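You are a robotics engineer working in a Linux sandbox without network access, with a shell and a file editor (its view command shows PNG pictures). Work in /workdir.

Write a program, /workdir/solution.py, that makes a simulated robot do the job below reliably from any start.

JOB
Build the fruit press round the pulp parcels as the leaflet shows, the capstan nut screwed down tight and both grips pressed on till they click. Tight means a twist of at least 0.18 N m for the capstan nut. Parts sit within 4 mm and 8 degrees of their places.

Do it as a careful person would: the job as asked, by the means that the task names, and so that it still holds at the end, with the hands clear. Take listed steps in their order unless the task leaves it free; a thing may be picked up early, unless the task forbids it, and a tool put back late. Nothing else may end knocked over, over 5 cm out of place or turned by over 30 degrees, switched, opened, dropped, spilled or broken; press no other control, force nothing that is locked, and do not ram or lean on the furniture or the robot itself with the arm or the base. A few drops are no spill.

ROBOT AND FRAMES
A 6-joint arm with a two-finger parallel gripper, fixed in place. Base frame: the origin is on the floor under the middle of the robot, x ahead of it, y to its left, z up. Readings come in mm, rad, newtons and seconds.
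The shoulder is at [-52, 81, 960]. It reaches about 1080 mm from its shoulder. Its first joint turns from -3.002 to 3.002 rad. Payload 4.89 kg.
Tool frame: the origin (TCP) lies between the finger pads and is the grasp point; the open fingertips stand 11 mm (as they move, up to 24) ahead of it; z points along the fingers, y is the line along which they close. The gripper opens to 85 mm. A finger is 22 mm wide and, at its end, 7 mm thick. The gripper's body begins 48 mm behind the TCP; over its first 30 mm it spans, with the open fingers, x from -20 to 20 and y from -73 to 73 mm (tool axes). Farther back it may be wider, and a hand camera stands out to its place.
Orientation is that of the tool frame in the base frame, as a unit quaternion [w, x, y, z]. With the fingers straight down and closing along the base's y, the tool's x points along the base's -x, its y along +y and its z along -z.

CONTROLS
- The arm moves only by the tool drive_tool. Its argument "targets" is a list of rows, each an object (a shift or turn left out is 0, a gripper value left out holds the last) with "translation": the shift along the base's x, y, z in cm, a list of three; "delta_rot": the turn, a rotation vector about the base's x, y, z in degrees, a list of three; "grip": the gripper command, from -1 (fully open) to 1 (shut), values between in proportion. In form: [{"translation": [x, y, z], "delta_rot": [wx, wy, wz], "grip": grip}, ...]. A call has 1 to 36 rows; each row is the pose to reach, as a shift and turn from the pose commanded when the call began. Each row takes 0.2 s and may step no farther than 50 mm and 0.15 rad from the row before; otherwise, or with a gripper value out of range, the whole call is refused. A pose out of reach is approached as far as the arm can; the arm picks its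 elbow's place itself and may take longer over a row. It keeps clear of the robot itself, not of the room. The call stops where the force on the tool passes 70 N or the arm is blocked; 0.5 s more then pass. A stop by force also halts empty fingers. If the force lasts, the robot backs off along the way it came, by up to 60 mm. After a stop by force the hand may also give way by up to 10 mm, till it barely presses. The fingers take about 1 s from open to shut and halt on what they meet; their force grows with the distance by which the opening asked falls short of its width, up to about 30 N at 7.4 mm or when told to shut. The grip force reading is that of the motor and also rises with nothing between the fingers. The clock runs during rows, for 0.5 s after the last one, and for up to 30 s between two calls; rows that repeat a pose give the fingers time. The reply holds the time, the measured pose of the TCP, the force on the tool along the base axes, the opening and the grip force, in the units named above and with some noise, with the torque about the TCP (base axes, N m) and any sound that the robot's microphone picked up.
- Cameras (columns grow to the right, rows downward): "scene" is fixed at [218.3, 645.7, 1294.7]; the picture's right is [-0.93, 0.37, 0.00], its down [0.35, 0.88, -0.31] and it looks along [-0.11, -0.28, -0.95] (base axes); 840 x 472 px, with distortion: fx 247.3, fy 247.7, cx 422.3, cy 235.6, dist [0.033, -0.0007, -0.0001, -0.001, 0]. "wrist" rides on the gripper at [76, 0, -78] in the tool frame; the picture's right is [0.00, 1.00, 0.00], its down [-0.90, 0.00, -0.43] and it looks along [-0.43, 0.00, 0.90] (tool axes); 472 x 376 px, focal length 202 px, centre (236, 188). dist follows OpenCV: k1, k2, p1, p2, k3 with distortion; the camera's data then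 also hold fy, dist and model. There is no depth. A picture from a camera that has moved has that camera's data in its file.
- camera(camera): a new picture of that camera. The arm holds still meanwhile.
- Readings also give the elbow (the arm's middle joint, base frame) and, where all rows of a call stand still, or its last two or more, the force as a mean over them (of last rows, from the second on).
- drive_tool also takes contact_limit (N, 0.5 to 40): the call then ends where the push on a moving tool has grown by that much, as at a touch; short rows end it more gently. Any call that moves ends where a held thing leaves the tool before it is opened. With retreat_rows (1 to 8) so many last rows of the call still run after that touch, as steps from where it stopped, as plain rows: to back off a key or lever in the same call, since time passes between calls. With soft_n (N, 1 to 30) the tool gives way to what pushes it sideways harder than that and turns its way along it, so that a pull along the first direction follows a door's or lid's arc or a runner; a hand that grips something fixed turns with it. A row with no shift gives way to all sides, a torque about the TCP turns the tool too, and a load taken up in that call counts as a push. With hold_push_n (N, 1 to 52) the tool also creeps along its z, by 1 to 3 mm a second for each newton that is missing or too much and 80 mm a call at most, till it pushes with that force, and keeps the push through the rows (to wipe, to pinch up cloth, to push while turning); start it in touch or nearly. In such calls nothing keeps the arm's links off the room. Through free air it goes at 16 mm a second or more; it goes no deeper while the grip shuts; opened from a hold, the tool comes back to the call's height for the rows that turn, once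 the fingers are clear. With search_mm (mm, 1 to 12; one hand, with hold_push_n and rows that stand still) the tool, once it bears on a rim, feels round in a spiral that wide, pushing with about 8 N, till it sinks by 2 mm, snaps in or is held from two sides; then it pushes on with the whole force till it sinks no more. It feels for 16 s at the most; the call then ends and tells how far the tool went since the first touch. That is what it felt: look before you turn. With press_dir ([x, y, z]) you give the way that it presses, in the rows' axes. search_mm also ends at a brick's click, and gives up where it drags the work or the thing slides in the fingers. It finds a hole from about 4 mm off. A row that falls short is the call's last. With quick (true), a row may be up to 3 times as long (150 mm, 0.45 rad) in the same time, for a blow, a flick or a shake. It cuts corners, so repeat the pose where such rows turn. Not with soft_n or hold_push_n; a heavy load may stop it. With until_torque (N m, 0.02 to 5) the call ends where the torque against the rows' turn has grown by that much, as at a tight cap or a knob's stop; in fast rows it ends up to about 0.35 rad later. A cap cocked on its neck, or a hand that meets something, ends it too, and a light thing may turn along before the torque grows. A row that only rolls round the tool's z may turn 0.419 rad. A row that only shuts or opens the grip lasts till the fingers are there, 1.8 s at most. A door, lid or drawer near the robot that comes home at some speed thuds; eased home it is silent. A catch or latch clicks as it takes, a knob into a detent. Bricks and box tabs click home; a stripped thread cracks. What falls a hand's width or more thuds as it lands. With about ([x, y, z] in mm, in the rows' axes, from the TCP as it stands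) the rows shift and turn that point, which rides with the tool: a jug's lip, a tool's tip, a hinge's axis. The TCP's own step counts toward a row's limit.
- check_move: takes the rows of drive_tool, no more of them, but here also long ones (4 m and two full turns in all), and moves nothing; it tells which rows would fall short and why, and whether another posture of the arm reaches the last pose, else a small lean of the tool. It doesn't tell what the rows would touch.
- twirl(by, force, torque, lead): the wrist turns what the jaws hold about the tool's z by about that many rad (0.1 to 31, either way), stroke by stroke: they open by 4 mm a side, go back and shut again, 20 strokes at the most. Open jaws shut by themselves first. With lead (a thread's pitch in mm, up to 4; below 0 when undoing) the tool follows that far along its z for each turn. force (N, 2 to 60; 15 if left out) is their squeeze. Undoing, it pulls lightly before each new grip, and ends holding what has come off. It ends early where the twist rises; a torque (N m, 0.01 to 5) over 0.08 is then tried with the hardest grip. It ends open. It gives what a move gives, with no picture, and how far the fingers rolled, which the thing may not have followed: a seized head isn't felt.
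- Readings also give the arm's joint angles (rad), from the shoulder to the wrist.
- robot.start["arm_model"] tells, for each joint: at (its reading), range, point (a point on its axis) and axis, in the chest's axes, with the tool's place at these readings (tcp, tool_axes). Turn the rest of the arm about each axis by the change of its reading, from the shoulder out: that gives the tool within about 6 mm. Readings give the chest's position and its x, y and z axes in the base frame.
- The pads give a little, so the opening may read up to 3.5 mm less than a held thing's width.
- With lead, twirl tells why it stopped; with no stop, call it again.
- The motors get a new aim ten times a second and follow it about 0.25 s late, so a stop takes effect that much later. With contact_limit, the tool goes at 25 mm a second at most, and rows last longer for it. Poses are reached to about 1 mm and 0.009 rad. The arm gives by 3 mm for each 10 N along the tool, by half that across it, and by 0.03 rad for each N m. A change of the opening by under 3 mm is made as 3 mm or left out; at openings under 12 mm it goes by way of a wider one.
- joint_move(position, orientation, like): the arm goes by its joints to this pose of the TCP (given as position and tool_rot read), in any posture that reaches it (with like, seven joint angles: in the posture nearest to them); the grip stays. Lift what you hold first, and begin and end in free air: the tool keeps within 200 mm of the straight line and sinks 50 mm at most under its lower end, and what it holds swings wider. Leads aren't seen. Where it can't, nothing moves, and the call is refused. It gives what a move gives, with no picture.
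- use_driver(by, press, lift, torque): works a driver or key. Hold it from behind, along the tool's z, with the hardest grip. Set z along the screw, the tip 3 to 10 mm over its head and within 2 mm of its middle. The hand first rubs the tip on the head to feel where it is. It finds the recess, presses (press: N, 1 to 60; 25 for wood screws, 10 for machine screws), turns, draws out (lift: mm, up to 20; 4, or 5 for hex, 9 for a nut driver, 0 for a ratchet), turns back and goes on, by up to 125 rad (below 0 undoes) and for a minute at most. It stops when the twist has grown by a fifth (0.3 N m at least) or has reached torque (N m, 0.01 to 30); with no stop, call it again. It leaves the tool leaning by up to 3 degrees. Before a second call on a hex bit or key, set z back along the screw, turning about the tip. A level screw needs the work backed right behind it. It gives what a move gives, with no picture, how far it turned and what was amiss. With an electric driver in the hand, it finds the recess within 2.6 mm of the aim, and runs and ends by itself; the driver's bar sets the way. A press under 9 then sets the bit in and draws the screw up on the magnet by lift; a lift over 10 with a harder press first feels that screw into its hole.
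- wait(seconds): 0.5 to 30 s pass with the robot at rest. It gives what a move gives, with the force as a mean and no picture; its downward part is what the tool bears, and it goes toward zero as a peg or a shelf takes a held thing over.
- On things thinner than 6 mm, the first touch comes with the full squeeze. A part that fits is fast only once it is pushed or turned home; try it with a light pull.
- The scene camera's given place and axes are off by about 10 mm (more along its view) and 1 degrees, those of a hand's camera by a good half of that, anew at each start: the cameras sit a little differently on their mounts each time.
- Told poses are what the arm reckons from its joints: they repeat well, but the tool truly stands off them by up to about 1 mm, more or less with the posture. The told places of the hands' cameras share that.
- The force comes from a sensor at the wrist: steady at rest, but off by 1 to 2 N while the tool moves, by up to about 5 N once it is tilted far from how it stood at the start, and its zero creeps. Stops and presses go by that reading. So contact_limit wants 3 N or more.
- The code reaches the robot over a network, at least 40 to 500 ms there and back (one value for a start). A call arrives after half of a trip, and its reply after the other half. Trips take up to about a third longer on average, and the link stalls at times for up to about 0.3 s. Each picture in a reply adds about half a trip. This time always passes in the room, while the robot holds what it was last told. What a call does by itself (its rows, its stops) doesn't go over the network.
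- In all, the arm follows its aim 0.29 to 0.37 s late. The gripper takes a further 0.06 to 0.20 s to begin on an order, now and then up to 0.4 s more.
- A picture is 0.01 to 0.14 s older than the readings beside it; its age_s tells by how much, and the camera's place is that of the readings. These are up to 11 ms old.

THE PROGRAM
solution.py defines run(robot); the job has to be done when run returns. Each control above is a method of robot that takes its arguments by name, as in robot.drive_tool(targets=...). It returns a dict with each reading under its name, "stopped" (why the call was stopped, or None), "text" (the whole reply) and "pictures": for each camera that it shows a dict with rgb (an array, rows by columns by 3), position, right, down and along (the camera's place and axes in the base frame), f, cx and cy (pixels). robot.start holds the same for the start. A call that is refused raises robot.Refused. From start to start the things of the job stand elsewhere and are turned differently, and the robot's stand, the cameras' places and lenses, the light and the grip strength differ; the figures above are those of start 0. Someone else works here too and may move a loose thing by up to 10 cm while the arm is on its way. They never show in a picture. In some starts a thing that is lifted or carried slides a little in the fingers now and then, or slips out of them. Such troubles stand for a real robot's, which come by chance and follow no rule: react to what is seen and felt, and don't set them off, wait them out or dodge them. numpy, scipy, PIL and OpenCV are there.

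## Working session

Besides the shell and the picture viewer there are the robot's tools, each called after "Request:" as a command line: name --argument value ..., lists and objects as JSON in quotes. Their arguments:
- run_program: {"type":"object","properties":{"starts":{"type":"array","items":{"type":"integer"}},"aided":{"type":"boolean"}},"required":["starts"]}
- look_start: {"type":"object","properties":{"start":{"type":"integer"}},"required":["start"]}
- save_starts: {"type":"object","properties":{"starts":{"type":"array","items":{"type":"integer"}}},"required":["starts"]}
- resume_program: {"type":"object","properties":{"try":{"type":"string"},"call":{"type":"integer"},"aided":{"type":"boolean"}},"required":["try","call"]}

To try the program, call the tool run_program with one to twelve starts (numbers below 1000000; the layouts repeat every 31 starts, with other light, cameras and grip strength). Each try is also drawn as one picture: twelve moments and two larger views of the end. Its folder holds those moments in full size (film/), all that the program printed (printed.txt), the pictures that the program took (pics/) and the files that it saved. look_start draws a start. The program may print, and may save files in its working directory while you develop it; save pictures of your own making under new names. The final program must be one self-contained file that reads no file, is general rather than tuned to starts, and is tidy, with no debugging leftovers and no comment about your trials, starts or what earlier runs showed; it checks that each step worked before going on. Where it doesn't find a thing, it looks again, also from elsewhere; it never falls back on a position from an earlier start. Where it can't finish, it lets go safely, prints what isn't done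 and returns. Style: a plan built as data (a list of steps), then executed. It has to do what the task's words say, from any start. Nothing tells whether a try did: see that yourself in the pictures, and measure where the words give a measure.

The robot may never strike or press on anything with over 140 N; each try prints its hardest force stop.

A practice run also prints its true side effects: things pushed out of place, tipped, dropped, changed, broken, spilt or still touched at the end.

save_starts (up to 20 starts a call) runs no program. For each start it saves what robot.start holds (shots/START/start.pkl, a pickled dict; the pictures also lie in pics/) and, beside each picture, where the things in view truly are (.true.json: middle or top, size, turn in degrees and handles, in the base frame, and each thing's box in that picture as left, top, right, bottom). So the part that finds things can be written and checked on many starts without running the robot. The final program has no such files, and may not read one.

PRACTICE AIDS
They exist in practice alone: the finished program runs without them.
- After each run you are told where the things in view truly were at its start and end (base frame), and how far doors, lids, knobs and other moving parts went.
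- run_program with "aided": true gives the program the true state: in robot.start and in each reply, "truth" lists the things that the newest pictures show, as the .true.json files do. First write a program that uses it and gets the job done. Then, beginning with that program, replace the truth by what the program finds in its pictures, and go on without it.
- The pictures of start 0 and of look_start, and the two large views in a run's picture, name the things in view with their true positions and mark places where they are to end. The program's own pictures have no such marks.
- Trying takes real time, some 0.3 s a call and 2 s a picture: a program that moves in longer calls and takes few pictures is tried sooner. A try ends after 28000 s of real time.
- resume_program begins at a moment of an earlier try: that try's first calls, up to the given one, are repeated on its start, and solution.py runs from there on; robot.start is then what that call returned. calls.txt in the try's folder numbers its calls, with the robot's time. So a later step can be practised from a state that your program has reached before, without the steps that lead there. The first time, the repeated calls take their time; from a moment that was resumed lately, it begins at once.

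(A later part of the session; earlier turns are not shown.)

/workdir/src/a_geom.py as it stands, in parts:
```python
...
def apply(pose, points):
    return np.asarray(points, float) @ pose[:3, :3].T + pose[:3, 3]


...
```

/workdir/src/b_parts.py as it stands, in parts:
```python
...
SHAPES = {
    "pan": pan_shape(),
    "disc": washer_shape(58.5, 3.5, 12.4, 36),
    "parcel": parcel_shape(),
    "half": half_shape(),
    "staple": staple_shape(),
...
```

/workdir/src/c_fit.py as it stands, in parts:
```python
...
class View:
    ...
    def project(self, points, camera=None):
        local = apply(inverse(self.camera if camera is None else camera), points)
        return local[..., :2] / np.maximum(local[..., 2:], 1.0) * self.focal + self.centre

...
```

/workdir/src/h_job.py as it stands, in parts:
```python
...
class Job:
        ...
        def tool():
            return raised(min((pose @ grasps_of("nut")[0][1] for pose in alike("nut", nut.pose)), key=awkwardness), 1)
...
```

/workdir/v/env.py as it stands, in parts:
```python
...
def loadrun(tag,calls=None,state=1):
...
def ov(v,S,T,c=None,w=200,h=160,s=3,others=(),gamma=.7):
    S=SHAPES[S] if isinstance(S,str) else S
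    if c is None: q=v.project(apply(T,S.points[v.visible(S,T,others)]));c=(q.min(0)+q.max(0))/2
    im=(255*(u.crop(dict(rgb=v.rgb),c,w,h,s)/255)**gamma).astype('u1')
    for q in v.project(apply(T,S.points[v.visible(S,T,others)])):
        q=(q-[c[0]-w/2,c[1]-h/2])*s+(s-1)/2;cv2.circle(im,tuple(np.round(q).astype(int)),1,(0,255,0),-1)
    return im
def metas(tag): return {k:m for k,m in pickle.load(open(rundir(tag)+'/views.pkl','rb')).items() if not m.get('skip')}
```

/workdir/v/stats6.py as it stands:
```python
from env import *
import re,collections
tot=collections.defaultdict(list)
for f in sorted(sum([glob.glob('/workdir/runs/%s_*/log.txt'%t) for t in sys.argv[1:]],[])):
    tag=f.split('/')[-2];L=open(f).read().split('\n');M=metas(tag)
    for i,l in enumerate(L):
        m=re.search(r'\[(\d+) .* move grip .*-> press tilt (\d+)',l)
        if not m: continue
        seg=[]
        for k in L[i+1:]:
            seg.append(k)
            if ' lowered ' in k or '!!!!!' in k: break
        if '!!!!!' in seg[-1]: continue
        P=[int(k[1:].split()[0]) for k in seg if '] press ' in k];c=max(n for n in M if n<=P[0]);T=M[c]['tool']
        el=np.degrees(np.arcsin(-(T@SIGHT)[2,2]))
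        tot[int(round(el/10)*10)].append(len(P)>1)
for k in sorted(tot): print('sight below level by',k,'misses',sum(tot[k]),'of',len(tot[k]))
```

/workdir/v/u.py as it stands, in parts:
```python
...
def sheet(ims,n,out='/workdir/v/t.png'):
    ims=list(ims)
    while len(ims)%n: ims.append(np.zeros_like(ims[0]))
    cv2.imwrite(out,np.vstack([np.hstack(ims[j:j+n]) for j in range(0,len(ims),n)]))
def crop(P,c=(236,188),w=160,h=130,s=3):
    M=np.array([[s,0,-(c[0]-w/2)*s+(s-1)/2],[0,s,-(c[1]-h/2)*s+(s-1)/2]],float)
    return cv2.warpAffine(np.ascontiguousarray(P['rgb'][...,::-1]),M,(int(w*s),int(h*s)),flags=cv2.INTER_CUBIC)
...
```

View /workdir/v/t.png

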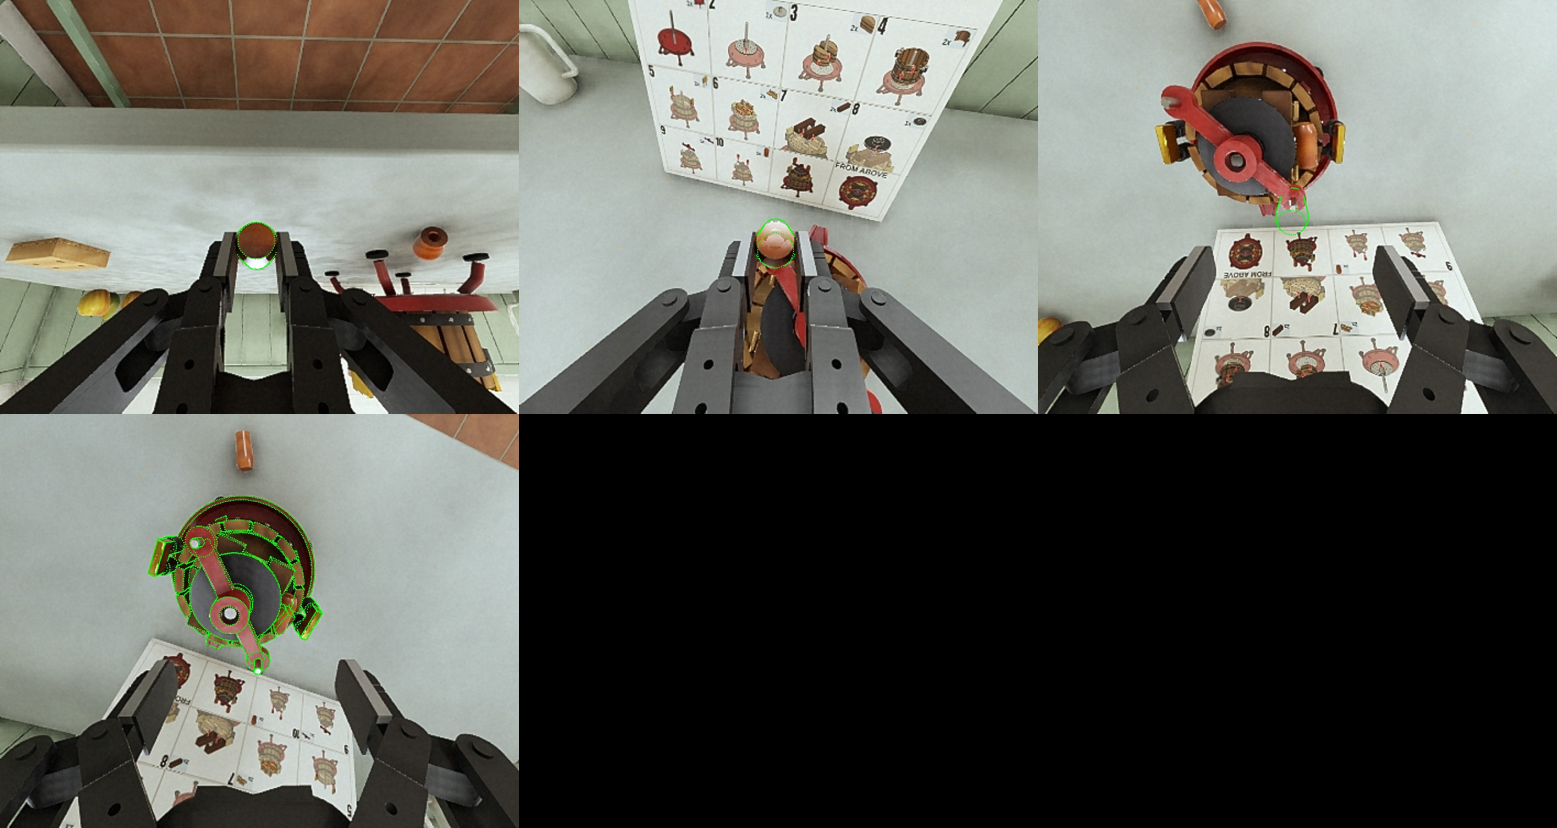

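```bash
cd /workdir; grep -h "held grip\|move grip\|lowered grip\|onpress grip" runs/048_start{200,202}/log.txt | cut -c1-170; echo; for r in runs/048_*; do echo $r $(grep -h "held grip" $r/log.txt | sed 's/.*ag \([0-9.]*\) n \([0-9]*\) fits \([0-9]*\).*/\1(\3)/' | tr '\n' ' ') $(grep -h "move grip" $r/log.txt | sed 's/.*cost [0-9.]* tilt \([0-9]*\) cam \([a-z]*\).*/\1\2/' | tr '\n' ' '); done; python3 v/stats6.py 048 2>&1 | tail -8; awk '/grip pressed on/{p=1} p' runs/048_start202/log.txt | grep 'press \[\|!!!' | cut -c1-100 | head -20
```

```text
[314 876s] move grip lean 0 cost 2.8 tilt 28 cam low w 23 back [0. 0. 0.] -> press tilt 58 lean 86 at [ 683. -184.  751.] r 650 cpu 0.2
[321 890s] held grip True [-0.3 -0.  -0.4] [ 0.  -0.  -0.2] ag 0.78 n 158 fits 2 op 23.5 Fz -0.6
[323 898s] held grip True [ 2.8 -0.5 -3.5] [-11.8  -0.6   4. ] ag 0.65 n 94 fits 33 op 23.5 Fz 0.4
[327 904s] held grip True [ 0.6  0.  -1.8] [ 0.  -2.9 -0.2] ag 0.57 n 131 fits 1 op 23.5 Fz -0.3
[331 910s] held grip True [0.1 0.3 0.1] [-0.4  0.2 -1. ] ag 0.72 n 134 fits 2 op 23.5 Fz 0.2
[335 915s] held grip True [ 0. -0.  0.] [ 0.7  0.2 -0.1] ag 0.73 n 135 fits 2 op 23.5 Fz 0.3
[339 921s] held grip True [0. 0. 0.] [ 0.2  0.1 -0.2] ag 0.68 n 135 fits 2 op 23.5 Fz 0.1
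[343 926s] held grip True [-0.  0. -0.] [-0.4  0.   0. ] ag 0.72 n 135 fits 2 op 23.5 Fz 0.4
[347 931s] held grip True [-0.  -0.1 -0. ] [-0.5 -0.1  0.5] ag 0.72 n 135 fits 2 op 23.5 Fz 0.0
[351 937s] held grip True [ 0. -0.  0.] [ 0.2  0.1 -0.1] ag 0.73 n 135 fits 2 op 23.5 Fz 0.4
[355 942s] held grip True [-0.  -0.1 -0. ] [-0.2 -0.   0.3] ag 0.67 n 133 fits 2 op 23.5 Fz -0.1
[371 980s] move grip lean 0 cost 4.9 tilt 0 cam low w 23 back [0. 0. 0.] -> press tilt 86 lean 86 at [ 768. -279.  751.] r 761 cpu 0.1
[378 996s] held grip True [0.2 0.2 0.5] [-0.3  0.1  0.6] ag 0.79 n 139 fits 2 op 23.5 Fz -0.2
[380 1004s] held grip True [-0.3  0.   0.1] [-0.  -0.  -0.4] ag 0.82 n 138 fits 2 op 23.5 Fz 0.9
[384 1010s] held grip True [ 0.  -0.   0.4] [ 0.  -0.1  0.4] ag 0.84 n 139 fits 2 op 23.5 Fz -0.5
[386 1016s] lowered grip [-0.1  0.8  1. ]
[391 1025s] onpress grip ag 0.74 n 149 [-40.7  37.3 201.5] [  0.    0.  152.6] moved [-0.2 -0.  -0.1]
[398 1040s] move grip lean 9 cost 9.8 tilt 8 cam high w 23 back [0. 0. 0.] -> [ 728. -278.  749.] tilt 3 lean 4 at [ 679. -186.  752.] r 646 cpu 2.2
[406 1057s] held grip True [-0.6 -0.2  1.5] [ 0.5 -3.4  0.6] ag 0.75 n 127 fits 1 op 23.5 Fz 0.0
[408 1063s] held grip True [-0.   0.1 -0. ] [ 0.2 -0.1 -0. ] ag 0.81 n 126 fits 2 op 23.5 Fz -0.2
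[419 1086s] move grip lean 0 cost 2.6 tilt 28 cam low w 23 back [0. 0. 0.] -> press tilt 58 lean 86 at [ 709. -286.  750.] r 709 cpu 3.9
[426 1104s] held grip True [-0.3 -0.  -0.3] [-0.1  0.2 -0.6] ag 0.75 n 158 fits 2 op 23.5 Fz -0.1
[428 1113s] held grip True [ 3.4 -0.  -3.9] [ 0.3  2.  -0.2] ag 0.64 n 166 fits 1 op 23.5 Fz 0.4
[430 1120s] lowered grip [0.3 0.1 4.1]
[435 1131s] onpress grip ag 0.50 n 179 [ 41.1 -38.8 202.9] [  -0.    -0.  -147.2] moved [-0.9 -0.3  1.3]
[299 878s] move grip lean 0 cost 2.3 tilt 28 cam low w 23 back [0. 0. 0.] -> press tilt 58 lean 86 at [ 538. -338.  750.] r 585 cpu 0.2
[303 888s] move grip lean 0 cost 5.0 tilt 0 cam low w 23 back [0. 0. 0.] -> press tilt 86 lean 86 at [ 541. -338.  750.] r 588 cpu 0.3
[310 901s] held grip True [-0.3  0.6 -0.1] [-0.9  0.1  0.5] ag 0.75 n 146 fits 2 op 23.7 Fz 1.2
[312 909s] held grip True [-0.3 -0.2 -0.2] [-0.7 -0.1 -0. ] ag 0.77 n 142 fits 2 op 23.7 Fz 1.2
[333 974s] move grip lean 0 cost 6.0 tilt 0 cam low w 23 back [0. 0. 0.] -> press tilt 86 lean 86 at [ 538. -340.  750.] r 587 cpu 0.3
[340 994s] held grip True [0.1 0.7 0.3] [-1.9 -0.1  1.9] ag 0.71 n 150 fits 2 op 23.7 Fz 1.1
[342 1002s] held grip True [-0.2 -0.1  0.1] [ 1.4 -0.  -0.1] ag 0.74 n 149 fits 2 op 23.7 Fz 1.4
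[363 1066s] move grip lean 0 cost 4.5 tilt 14 cam low w 23 back [0. 0. 0.] -> press tilt 72 lean 86 at [ 539. -340.  750.] r 587 cpu 0.3
[370 1083s] held grip True [0.2 0.4 0. ] [-2.5 -0.1  2.8] ag 0.59 n 144 fits 2 op 23.7 Fz 0.3
[373 1101s] held grip True [ 0.5 -0.1  0.4] [-0.6  0.1 -0.6] ag 0.72 n 138 fits 2 op 23.7 Fz 0.0
[377 1108s] held grip True [ 1.6  0.1 -2.8] [-0.1  3.  -0.2] ag 0.58 n 147 fits 1 op 23.7 Fz -0.3
[379 1114s] lowered grip [ 0.  -0.1  2.3]
[384 1125s] onpress grip ag 0.64 n 149 [-42.3  35.7 202. ] [  0.    0.  138.7] moved [ 0.1  0.  -0.1]
[390 1138s] move grip lean 0 cost 5.3 tilt 0 cam low w 23 back [0. 0. 0.] -> press tilt 86 lean 86 at [644.   5. 750.] r 584 cpu 0.1
[398 1152s] held grip True [-0.9  0.4 -0.5] [ 0.1  0.1 -0.1] ag 0.71 n 145 fits 2 op 23.7 Fz 0.3
[400 1159s] held grip True [-0.2 -0.   0.2] [ 0.8  0.  -0.3] ag 0.79 n 147 fits 2 op 23.7 Fz 3.7
[404 1166s] held grip True [-0.1  0.1  0.2] [-0.5  0.  -0.2] ag 0.80 n 142 fits 2 op 23.7 Fz 3.4
[406 1172s] lowered grip [ 0.4 -0.2  0.8]
[411 1181s] onpress grip ag 0.60 n 152 [ 41.9 -37.  202.1] [  -0.    -0.  -175.4] moved [-0.6  0.   0. ]

runs/048_start200 0.78(2) 0.65(33) 0.57(1) 0.72(2) 0.73(2) 0.68(2) 0.72(2) 0.72(2) 0.73(2) 0.67(2) 0.79(2) 0.82(2) 0.84(2) 0.75(1) 0.81(2) 0.75(2) 0.64(1) 28low 0low 8high 28low
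runs/048_start201 0.84(2) 0.85(2) 0.86(2) 0.85(2) 28low 28low
runs/048_start202 0.75(2) 0.77(2) 0.71(2) 0.74(2) 0.59(2) 0.72(2) 0.58(1) 0.71(2) 0.79(2) 0.80(2) 28low 0low 0low 14low 0low
runs/048_start203 0.78(2) 0.74(2) 0.77(2) 0.77(2) 0.65(2) 0.75(1) 28low 28low
runs/048_start204 0.78(2) 0.80(2) 0.71(2) 0.86(2) 28low 14low
runs/048_start205 0.59(2) 0.63(33) 38low 0low 14low 14low 38low
runs/048_start206 0.81(2) 0.74(2) 0.83(2) 0.87(1) 28low 28low
runs/048_start207 0.63(2) 0.69(2) 0.76(2) 0.86(2) 28low 0low
runs/048_start241 0.77(2) 0.89(2) 0.77(2) 0.88(2) 28low 0low
runs/048_start271 0.73(2) 0.66(2) 0.87(1) 0.67(2) 28low 14low
runs/048_start275 0.65(2) 0.62(2) 0.63(2) 0.58(2) 0.60(33) 0.63(2) 0.57(2) 0.57(2) 0.55(33) 28low 28low
runs/048_start298 0.55(33) 0.70(33) 0.74(33) 0.74(2) 0.79(2) 38low 0low
sight below level by -40 misses 2 of 5
sight below level by 60 misses 1 of 3
sight below level by 70 misses 2 of 13
sight below level by 80 misses 1 of 2
[301 884s] !!!!! Setback the grip needs another grasp
[312 909s] press [ 1.3  0.7 -0.6 -0.2] ag 0.18 n 711 own [0.1 0.2 0.5]
[312 909s] !!!!! Setback the press was not where it had been
[321 934s] press [ 1.  -0.5 -0.2  0.1] ag 0.57 n 3436 own [0.2 0.3 0.3]
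[342 1002s] press [ 1.   0.4 -0.9 -0.8] ag 0.19 n 700 own [0.2 0.4 0.3]
[342 1002s] !!!!! Setback the press was not where it had been
[351 1027s] press [-0.1 -0.1 -0.  -0. ] ag 0.54 n 3479 own [0.2 0.2 0.3]
[373 1101s] press [-0.9  1.5 -0.2  0.3] ag 0.37 n 1217 own [0.3 0.3 0.5]
[377 1108s] press [-0.3 -0.1 -0.1 -0.1] ag 0.39 n 1257 own [0.2 0.3 0.4]
[384 1125s] press [-0.9 -0.3  0.4 -0.4] ag 0.53 n 2866 own [0.5 0.4 0.7]
[400 1159s] press [ 1.5  1.4 -0.2 -0.4] ag 0.32 n 1748 own [0.2 0.5 0.4]
[404 1166s] press [ 1.3  0.5 -0.6  0.4] ag 0.38 n 1795 own [0.5 0.4 0.8]
[411 1181s] press [-0.9 -1.9  0.1  0.1] ag 0.52 n 3264 own [0.9 0.7 0.9]
[421 1199s] press [-1.3 -0.7  0.2 -0.2] ag 0.47 n 3331 own [0.6 0.4 0.2]
```

```bash
cd /workdir; grep -n "move \|seek\|fallen" runs/048_start205/log.txt | cut -c1-170 | head -24; cat v/st.py v/env.py
```

```text
5:[55 129s] move disc lean 0 cost 3.5 tilt 46 cam low w 25 back [0. 0. 0.] -> press tilt 46 lean 0 at [ 459. -392.  759.] r 560 cpu 1.1
24:[73 168s] move parcel lean 0 cost 5.3 tilt 14 cam high w 41 back [0. 0. 0.] -> press tilt 14 lean 0 at [ 630. -442.  768.] r 721 cpu 2.3
43:[91 205s] move parcel lean 0 cost 5.3 tilt 14 cam high w 41 back [0. 0. 0.] -> press tilt 14 lean 0 at [ 722. -546.  768.] r 858 cpu 1.0
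63:[110 244s] move half lean 0 cost 3.2 tilt 38 cam low w 10 back [0. 0. 0.] -> press tilt 38 lean 0 at [ 740. -151.  783.] r 696 cpu 0.4
82:[128 286s] move half lean 0 cost 3.8 tilt 38 cam low w 10 back [0. 0. 0.] -> press tilt 38 lean 0 at [ 833. -361.  783.] r 853 cpu 0.2
101:[146 326s] move staple lean 0 cost 2.4 tilt 14 cam low w 35 back [0. 0. 0.] -> press tilt 14 lean 0 at [ 128. -867.  769.] r 869 cpu 0.1
120:[163 360s] move staple lean 0 cost 2.3 tilt 14 cam low w 35 back [0. 0. 0.] -> press tilt 14 lean 0 at [ 146. -831.  769.] r 835 cpu 0.1
139:[180 396s] move board lean 0 cost 8.9 tilt 28 cam low w 16 back [0. 0. 0.] -> press tilt 28 lean 0 at [ 285. -610.  757.] r 650 cpu 2.0
161:[221 489s] fallen board score 1.21 lean 0 bottom 0.0 at [ 324. -678.  757.] up [-0.  0.  1.] cpu 1
162:[221 489s] seek board -> None
163:[221 489s] move board lean 0 cost 10.7 tilt 38 cam low w 16 back [0. 0. 0.] -> press tilt 38 lean 0 at [ 324. -678.  757.] r 728 cpu 1.1
183:[239 536s] move block lean 0 cost 5.1 tilt 14 cam low w 24 back [0. 0. 0.] -> press tilt 14 lean 0 at [ 377. -795.  752.] r 856 cpu 1.2
202:[256 568s] move block lean 0 cost 8.5 tilt 14 cam low w 24 back [0. 0. 0.] -> press tilt 14 lean 0 at [ 405. -712.  753.] r 792 cpu 0.4
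221:[273 608s] move plate lean 0 cost 0.4 tilt 0 cam low w 32 back [0. 0. 0.] -> press tilt 0 lean 0 at [ 165. -684.  749.] r 692 cpu 0.1
240:[290 641s] move nut lean 0 cost 0.2 tilt 0 cam low w 29 back [0. 0. 0.] -> press tilt 0 lean 0 at [ 284. -852.  755.] r 881 cpu 0.0
266:[314 849s] move grip lean 0 cost 2.6 tilt 38 cam low w 23 back [0. 0. 0.] -> press tilt 48 lean 86 at [ 202. -600.  751.] r 616 cpu 0.2
290:[343 912s] fallen grip score 1.00 lean 0 bottom 0.0 at [ 367. -535.  750.] up [0.  1.  0.1] cpu 2
291:[349 928s] fallen grip score 1.13 lean 0 bottom 0.0 at [ 369. -535.  750.] up [0.  1.  0.1] cpu 1
292:[349 928s] seek grip -> None
293:[349 928s] move grip lean 0 cost 4.7 tilt 0 cam low w 23 back [0. 0. 0.] -> press tilt 86 lean 86 at [ 342. -719.  751.] r 772 cpu 0.2
299:[359 949s] fallen grip score 0.28 lean 0 bottom 128.3 at [ 205. -577.  879.] up [-0.   1.   0.1] cpu 4
300:[381 999s] fallen grip score 0.42 lean 6 bottom 70.3 at [867.  80. 823.] up [-0.1  1.   0.2] cpu 4
301:[387 1019s] fallen grip score 0.37 lean 85 bottom 169.6 at [797.  -4. 931.] up [ 0.   0.2 -1. ] cpu 3
302:[393 1036s] fallen grip score 0.37 lean 61 bottom 115.6 at [820.  51. 877.] up [ 0.   0.5 -0.8] cpu 2
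from env import *
def job_at(tag,n):
    d=pickle.load(open(rundir(tag)+'/state/%02d.pkl'%n,'rb'))
    j=Job.__new__(Job);j.failed=[];j.dead_ends=9;s=j.scene=Scene(None);s.area,s.footprint,s.finder=d['area'],d['footprint'],Finder(d['table'],d['tint']);s.finder.top=d['top']
    for k in ('press','loose','obstacles'): setattr(s,k,[Thing(*t) for t in d[k]])
    for t,p in zip(s.press,d['places']): t.place=p
    return j
def job_view(tag,n,state):
    j=job_at(tag,state);M=metas(tag);m=M[min(k for k in M if k>=n)];s=j.scene
    places={t.kind+str(i):t.place for i,t in enumerate(s.press)}
    for k in ('press','loose','obstacles'): setattr(s,k,[Thing(*t) for t in m['things'][k]])
    for i,t in enumerate(s.press): t.place=places.get(t.kind+str(i),inverse(s.axis)@t.pose)
    return j
import glob,pickle,sys,time,u
for f in sorted(glob.glob('/workdir/src/[a-h]_*.py')): exec(compile(open(f).read(),f,'exec'))
KIND={'fruit press pan':'pan','drain disc':'disc','pulp parcel':'parcel','basket half':'half','locking staple':'staple','pressing board':'board','pressing block':'block','pressure plate':'plate','capstan nut':'nut','wooden grip':'grip','staple block':'holder'}
def true_pose(t):
    k=KIND.get(t['name']);x,y,z=t['centre'];T=shift(x,y,740)@turn(z=t['yaw']*DEG)
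    if k=='pan': T=T@shift(0,15)
    if k=='half': T=T@shift(0,4)
    if k in('block','holder','staple'): T=T@turn(z=np.pi/2)
    if k=='staple': T=raised(T,4)
    if k=='grip': T=T@turn(z=-np.pi/2)@shift(0,21,9.3)@turn(x=85.5*DEG)
    return k,T
def load(f):
    d=pickle.load(open(f,'rb'));return [(t,View(P,T,o)) for t,P,T,o in d['views']],[true_pose(t) for t in d['truth'] if t['name'] in KIND]
def overlay(v,things,c=None,w=472,h=376,s=1):
    c=np.array([236,188]) if c is None else c
    im=u.crop(dict(rgb=v.rgb),c,w,h,s)
    for S,T in things:
        S=SHAPES[S] if isinstance(S,str) else S
        for q in v.project(apply(T,S.points[v.visible(S,T,[(SHAPES[a] if isinstance(a,str) else a,b) for a,b in things if b is not T])])):
            q=(q-[c[0]-w/2,c[1]-h/2])*s+(s-1)/2
            if 0<=q[0]<im.shape[1]-1 and 0<=q[1]<im.shape[0]-1: im[int(round(q[1])),int(round(q[0]))]=(0,255,0)
    return im
np.set_printoptions(suppress=True,linewidth=170)
import json,os
def rundir(tag): return (glob.glob('/workdir/runs/'+tag) or sorted(glob.glob('/workdir/runs/*'+tag+'*')))[-1]
def loadrun(tag,calls=None,state=1):
    d=rundir(tag);st=pickle.load(open(f'{d}/state/%02d.pkl'%state,'rb')) if os.path.exists(f'{d}/state/%02d.pkl'%state) else None
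    meta=pickle.load(open(d+'/views.pkl','rb')) if os.path.exists(d+'/views.pkl') else {};V={}
    fs=sorted(glob.glob(d+'/pics/*_wrist.json'),key=lambda f:int(os.path.basename(f).split('_')[0]))
    for f,n in zip(fs[::-1],sorted(meta)[::-1]):
        if (calls is not None and n not in calls) or meta[n].get('skip'): continue
        P=json.load(open(f));P['rgb']=cv2.imread(f[:-4]+'png')[...,::-1];v=View(P,np.eye(4),meta.get(n,{}).get('opening',85))
        if st: v.tool=v.told@inverse(st['mounts'][0]);v.camera=v.told@st['err']
        if n in meta: v.tool=meta[n]['tool'];v.meta=meta[n]
        V[n]=v
    return dict(sorted(V.items())),st

def ov(v,S,T,c=None,w=200,h=160,s=3,others=(),gamma=.7):
    S=SHAPES[S] if isinstance(S,str) else S
    if c is None: q=v.project(apply(T,S.points[v.visible(S,T,others)]));c=(q.min(0)+q.max(0))/2
    im=(255*(u.crop(dict(rgb=v.rgb),c,w,h,s)/255)**gamma).astype('u1')
    for q in v.project(apply(T,S.points[v.visible(S,T,others)])):
        q=(q-[c[0]-w/2,c[1]-h/2])*s+(s-1)/2;cv2.circle(im,tuple(np.round(q).astype(int)),1,(0,255,0),-1)
    return im
def metas(tag): return {k:m for k,m in pickle.load(open(rundir(tag)+'/views.pkl','rb')).items() if not m.get('skip')}
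```

```bash
cd /workdir/v; cat > t42.py <<'E'
from st import *
ims=[]
for a in sys.argv[1:]:
    tag,ns=a.split(':');M=metas(tag)
    for n in map(int,ns.split(',')):
        n=max(k for k in M if k<=n);V,st=loadrun(tag,[n]);v=V[n];m=M[n]
        nxt=M[min(k for k in M if k>n)]
        c=v.project(apply(v.tool@m['hold'],SHAPES[m['held']].middle))
        col=[ov(v,m['held'],v.tool@h,c,70,80,4,gamma=1) for h in (m['hold'],nxt['hold'])]
        raw=u.crop(dict(rgb=v.rgb),c,70,80,4)
        ims.append(np.vstack([raw]+col))
u.sheet(ims,6)
E
grep "held grip" ../runs/048_start{298,275}/log.txt | cut -c1-140; OMP_NUM_THREADS=1 python3 t42.py 048_start200:321,323,327,428 048_start205:321,323
```

```text
../runs/048_start298/log.txt:[320 805s] held grip True [ 0.2  0.3 -2.6] [-3.8 -5.9 -0.4] ag 0.55 n 99 fits 33 op 23.7 Fz -0.7
../runs/048_start298/log.txt:[322 814s] held grip True [ 2.1 -0.1 -0.5] [0.2 8.4 0.7] ag 0.70 n 95 fits 33 op 23.7 Fz -0.8
../runs/048_start298/log.txt:[326 819s] held grip True [-0.1 -0.1  0. ] [ 0.6 -0.7  0.3] ag 0.74 n 95 fits 33 op 23.7 Fz -0.9
../runs/048_start298/log.txt:[347 858s] held grip True [-0.4  0.1 -0.4] [-0.7  0.1 -0.3] ag 0.74 n 136 fits 2 op 23.7 Fz -1.0
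../runs/048_start298/log.txt:[349 864s] held grip True [-0.2  0.   0.1] [-0.6  0.2 -0.4] ag 0.79 n 135 fits 2 op 23.7 Fz 0.5
../runs/048_start275/log.txt:[327 849s] held grip True [-0.5  0.2 -0.6] [-1.6 -0.2  0.1] ag 0.65 n 156 fits 2 op 23.6 Fz -0.8
../runs/048_start275/log.txt:[330 860s] held grip True [ 0.1  0.1 -0. ] [-0.3  0.1  0.6] ag 0.62 n 158 fits 2 op 23.6 Fz -0.4
../runs/048_start275/log.txt:[334 866s] held grip True [ 0.1  0.1 -0.1] [ 0.1 -0.1  0.7] ag 0.63 n 162 fits 2 op 23.6 Fz -0.4
../runs/048_start275/log.txt:[338 871s] held grip True [ 0.   0.1 -0.1] [0.2 0.  0.7] ag 0.58 n 167 fits 2 op 23.6 Fz -0.3
../runs/048_start275/log.txt:[342 876s] held grip True [ 1.2 -0.1 -1.8] [-1.1  1.5 -2.8] ag 0.60 n 97 fits 33 op 23.6 Fz -0.4
../runs/048_start275/log.txt:[346 882s] held grip True [ 0.1 -0.   0. ] [1.4 0.1 0.8] ag 0.63 n 159 fits 2 op 23.6 Fz -0.8
../runs/048_start275/log.txt:[350 888s] held grip True [ 0.2 -0.1  0.3] [-0.6 -0.1  1.6] ag 0.57 n 162 fits 2 op 23.6 Fz -0.4
../runs/048_start275/log.txt:[371 928s] held grip True [ 0.   0.4 -0.1] [-1.5  0.  -0.4] ag 0.57 n 155 fits 2 op 23.6 Fz -1.0
../runs/048_start275/log.txt:[374 939s] held grip True [ 4.1  0.9 -5.1] [ 9.7  0.8 -4.3] ag 0.55 n 101 fits 33 op 23.6 Fz -0.1
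```

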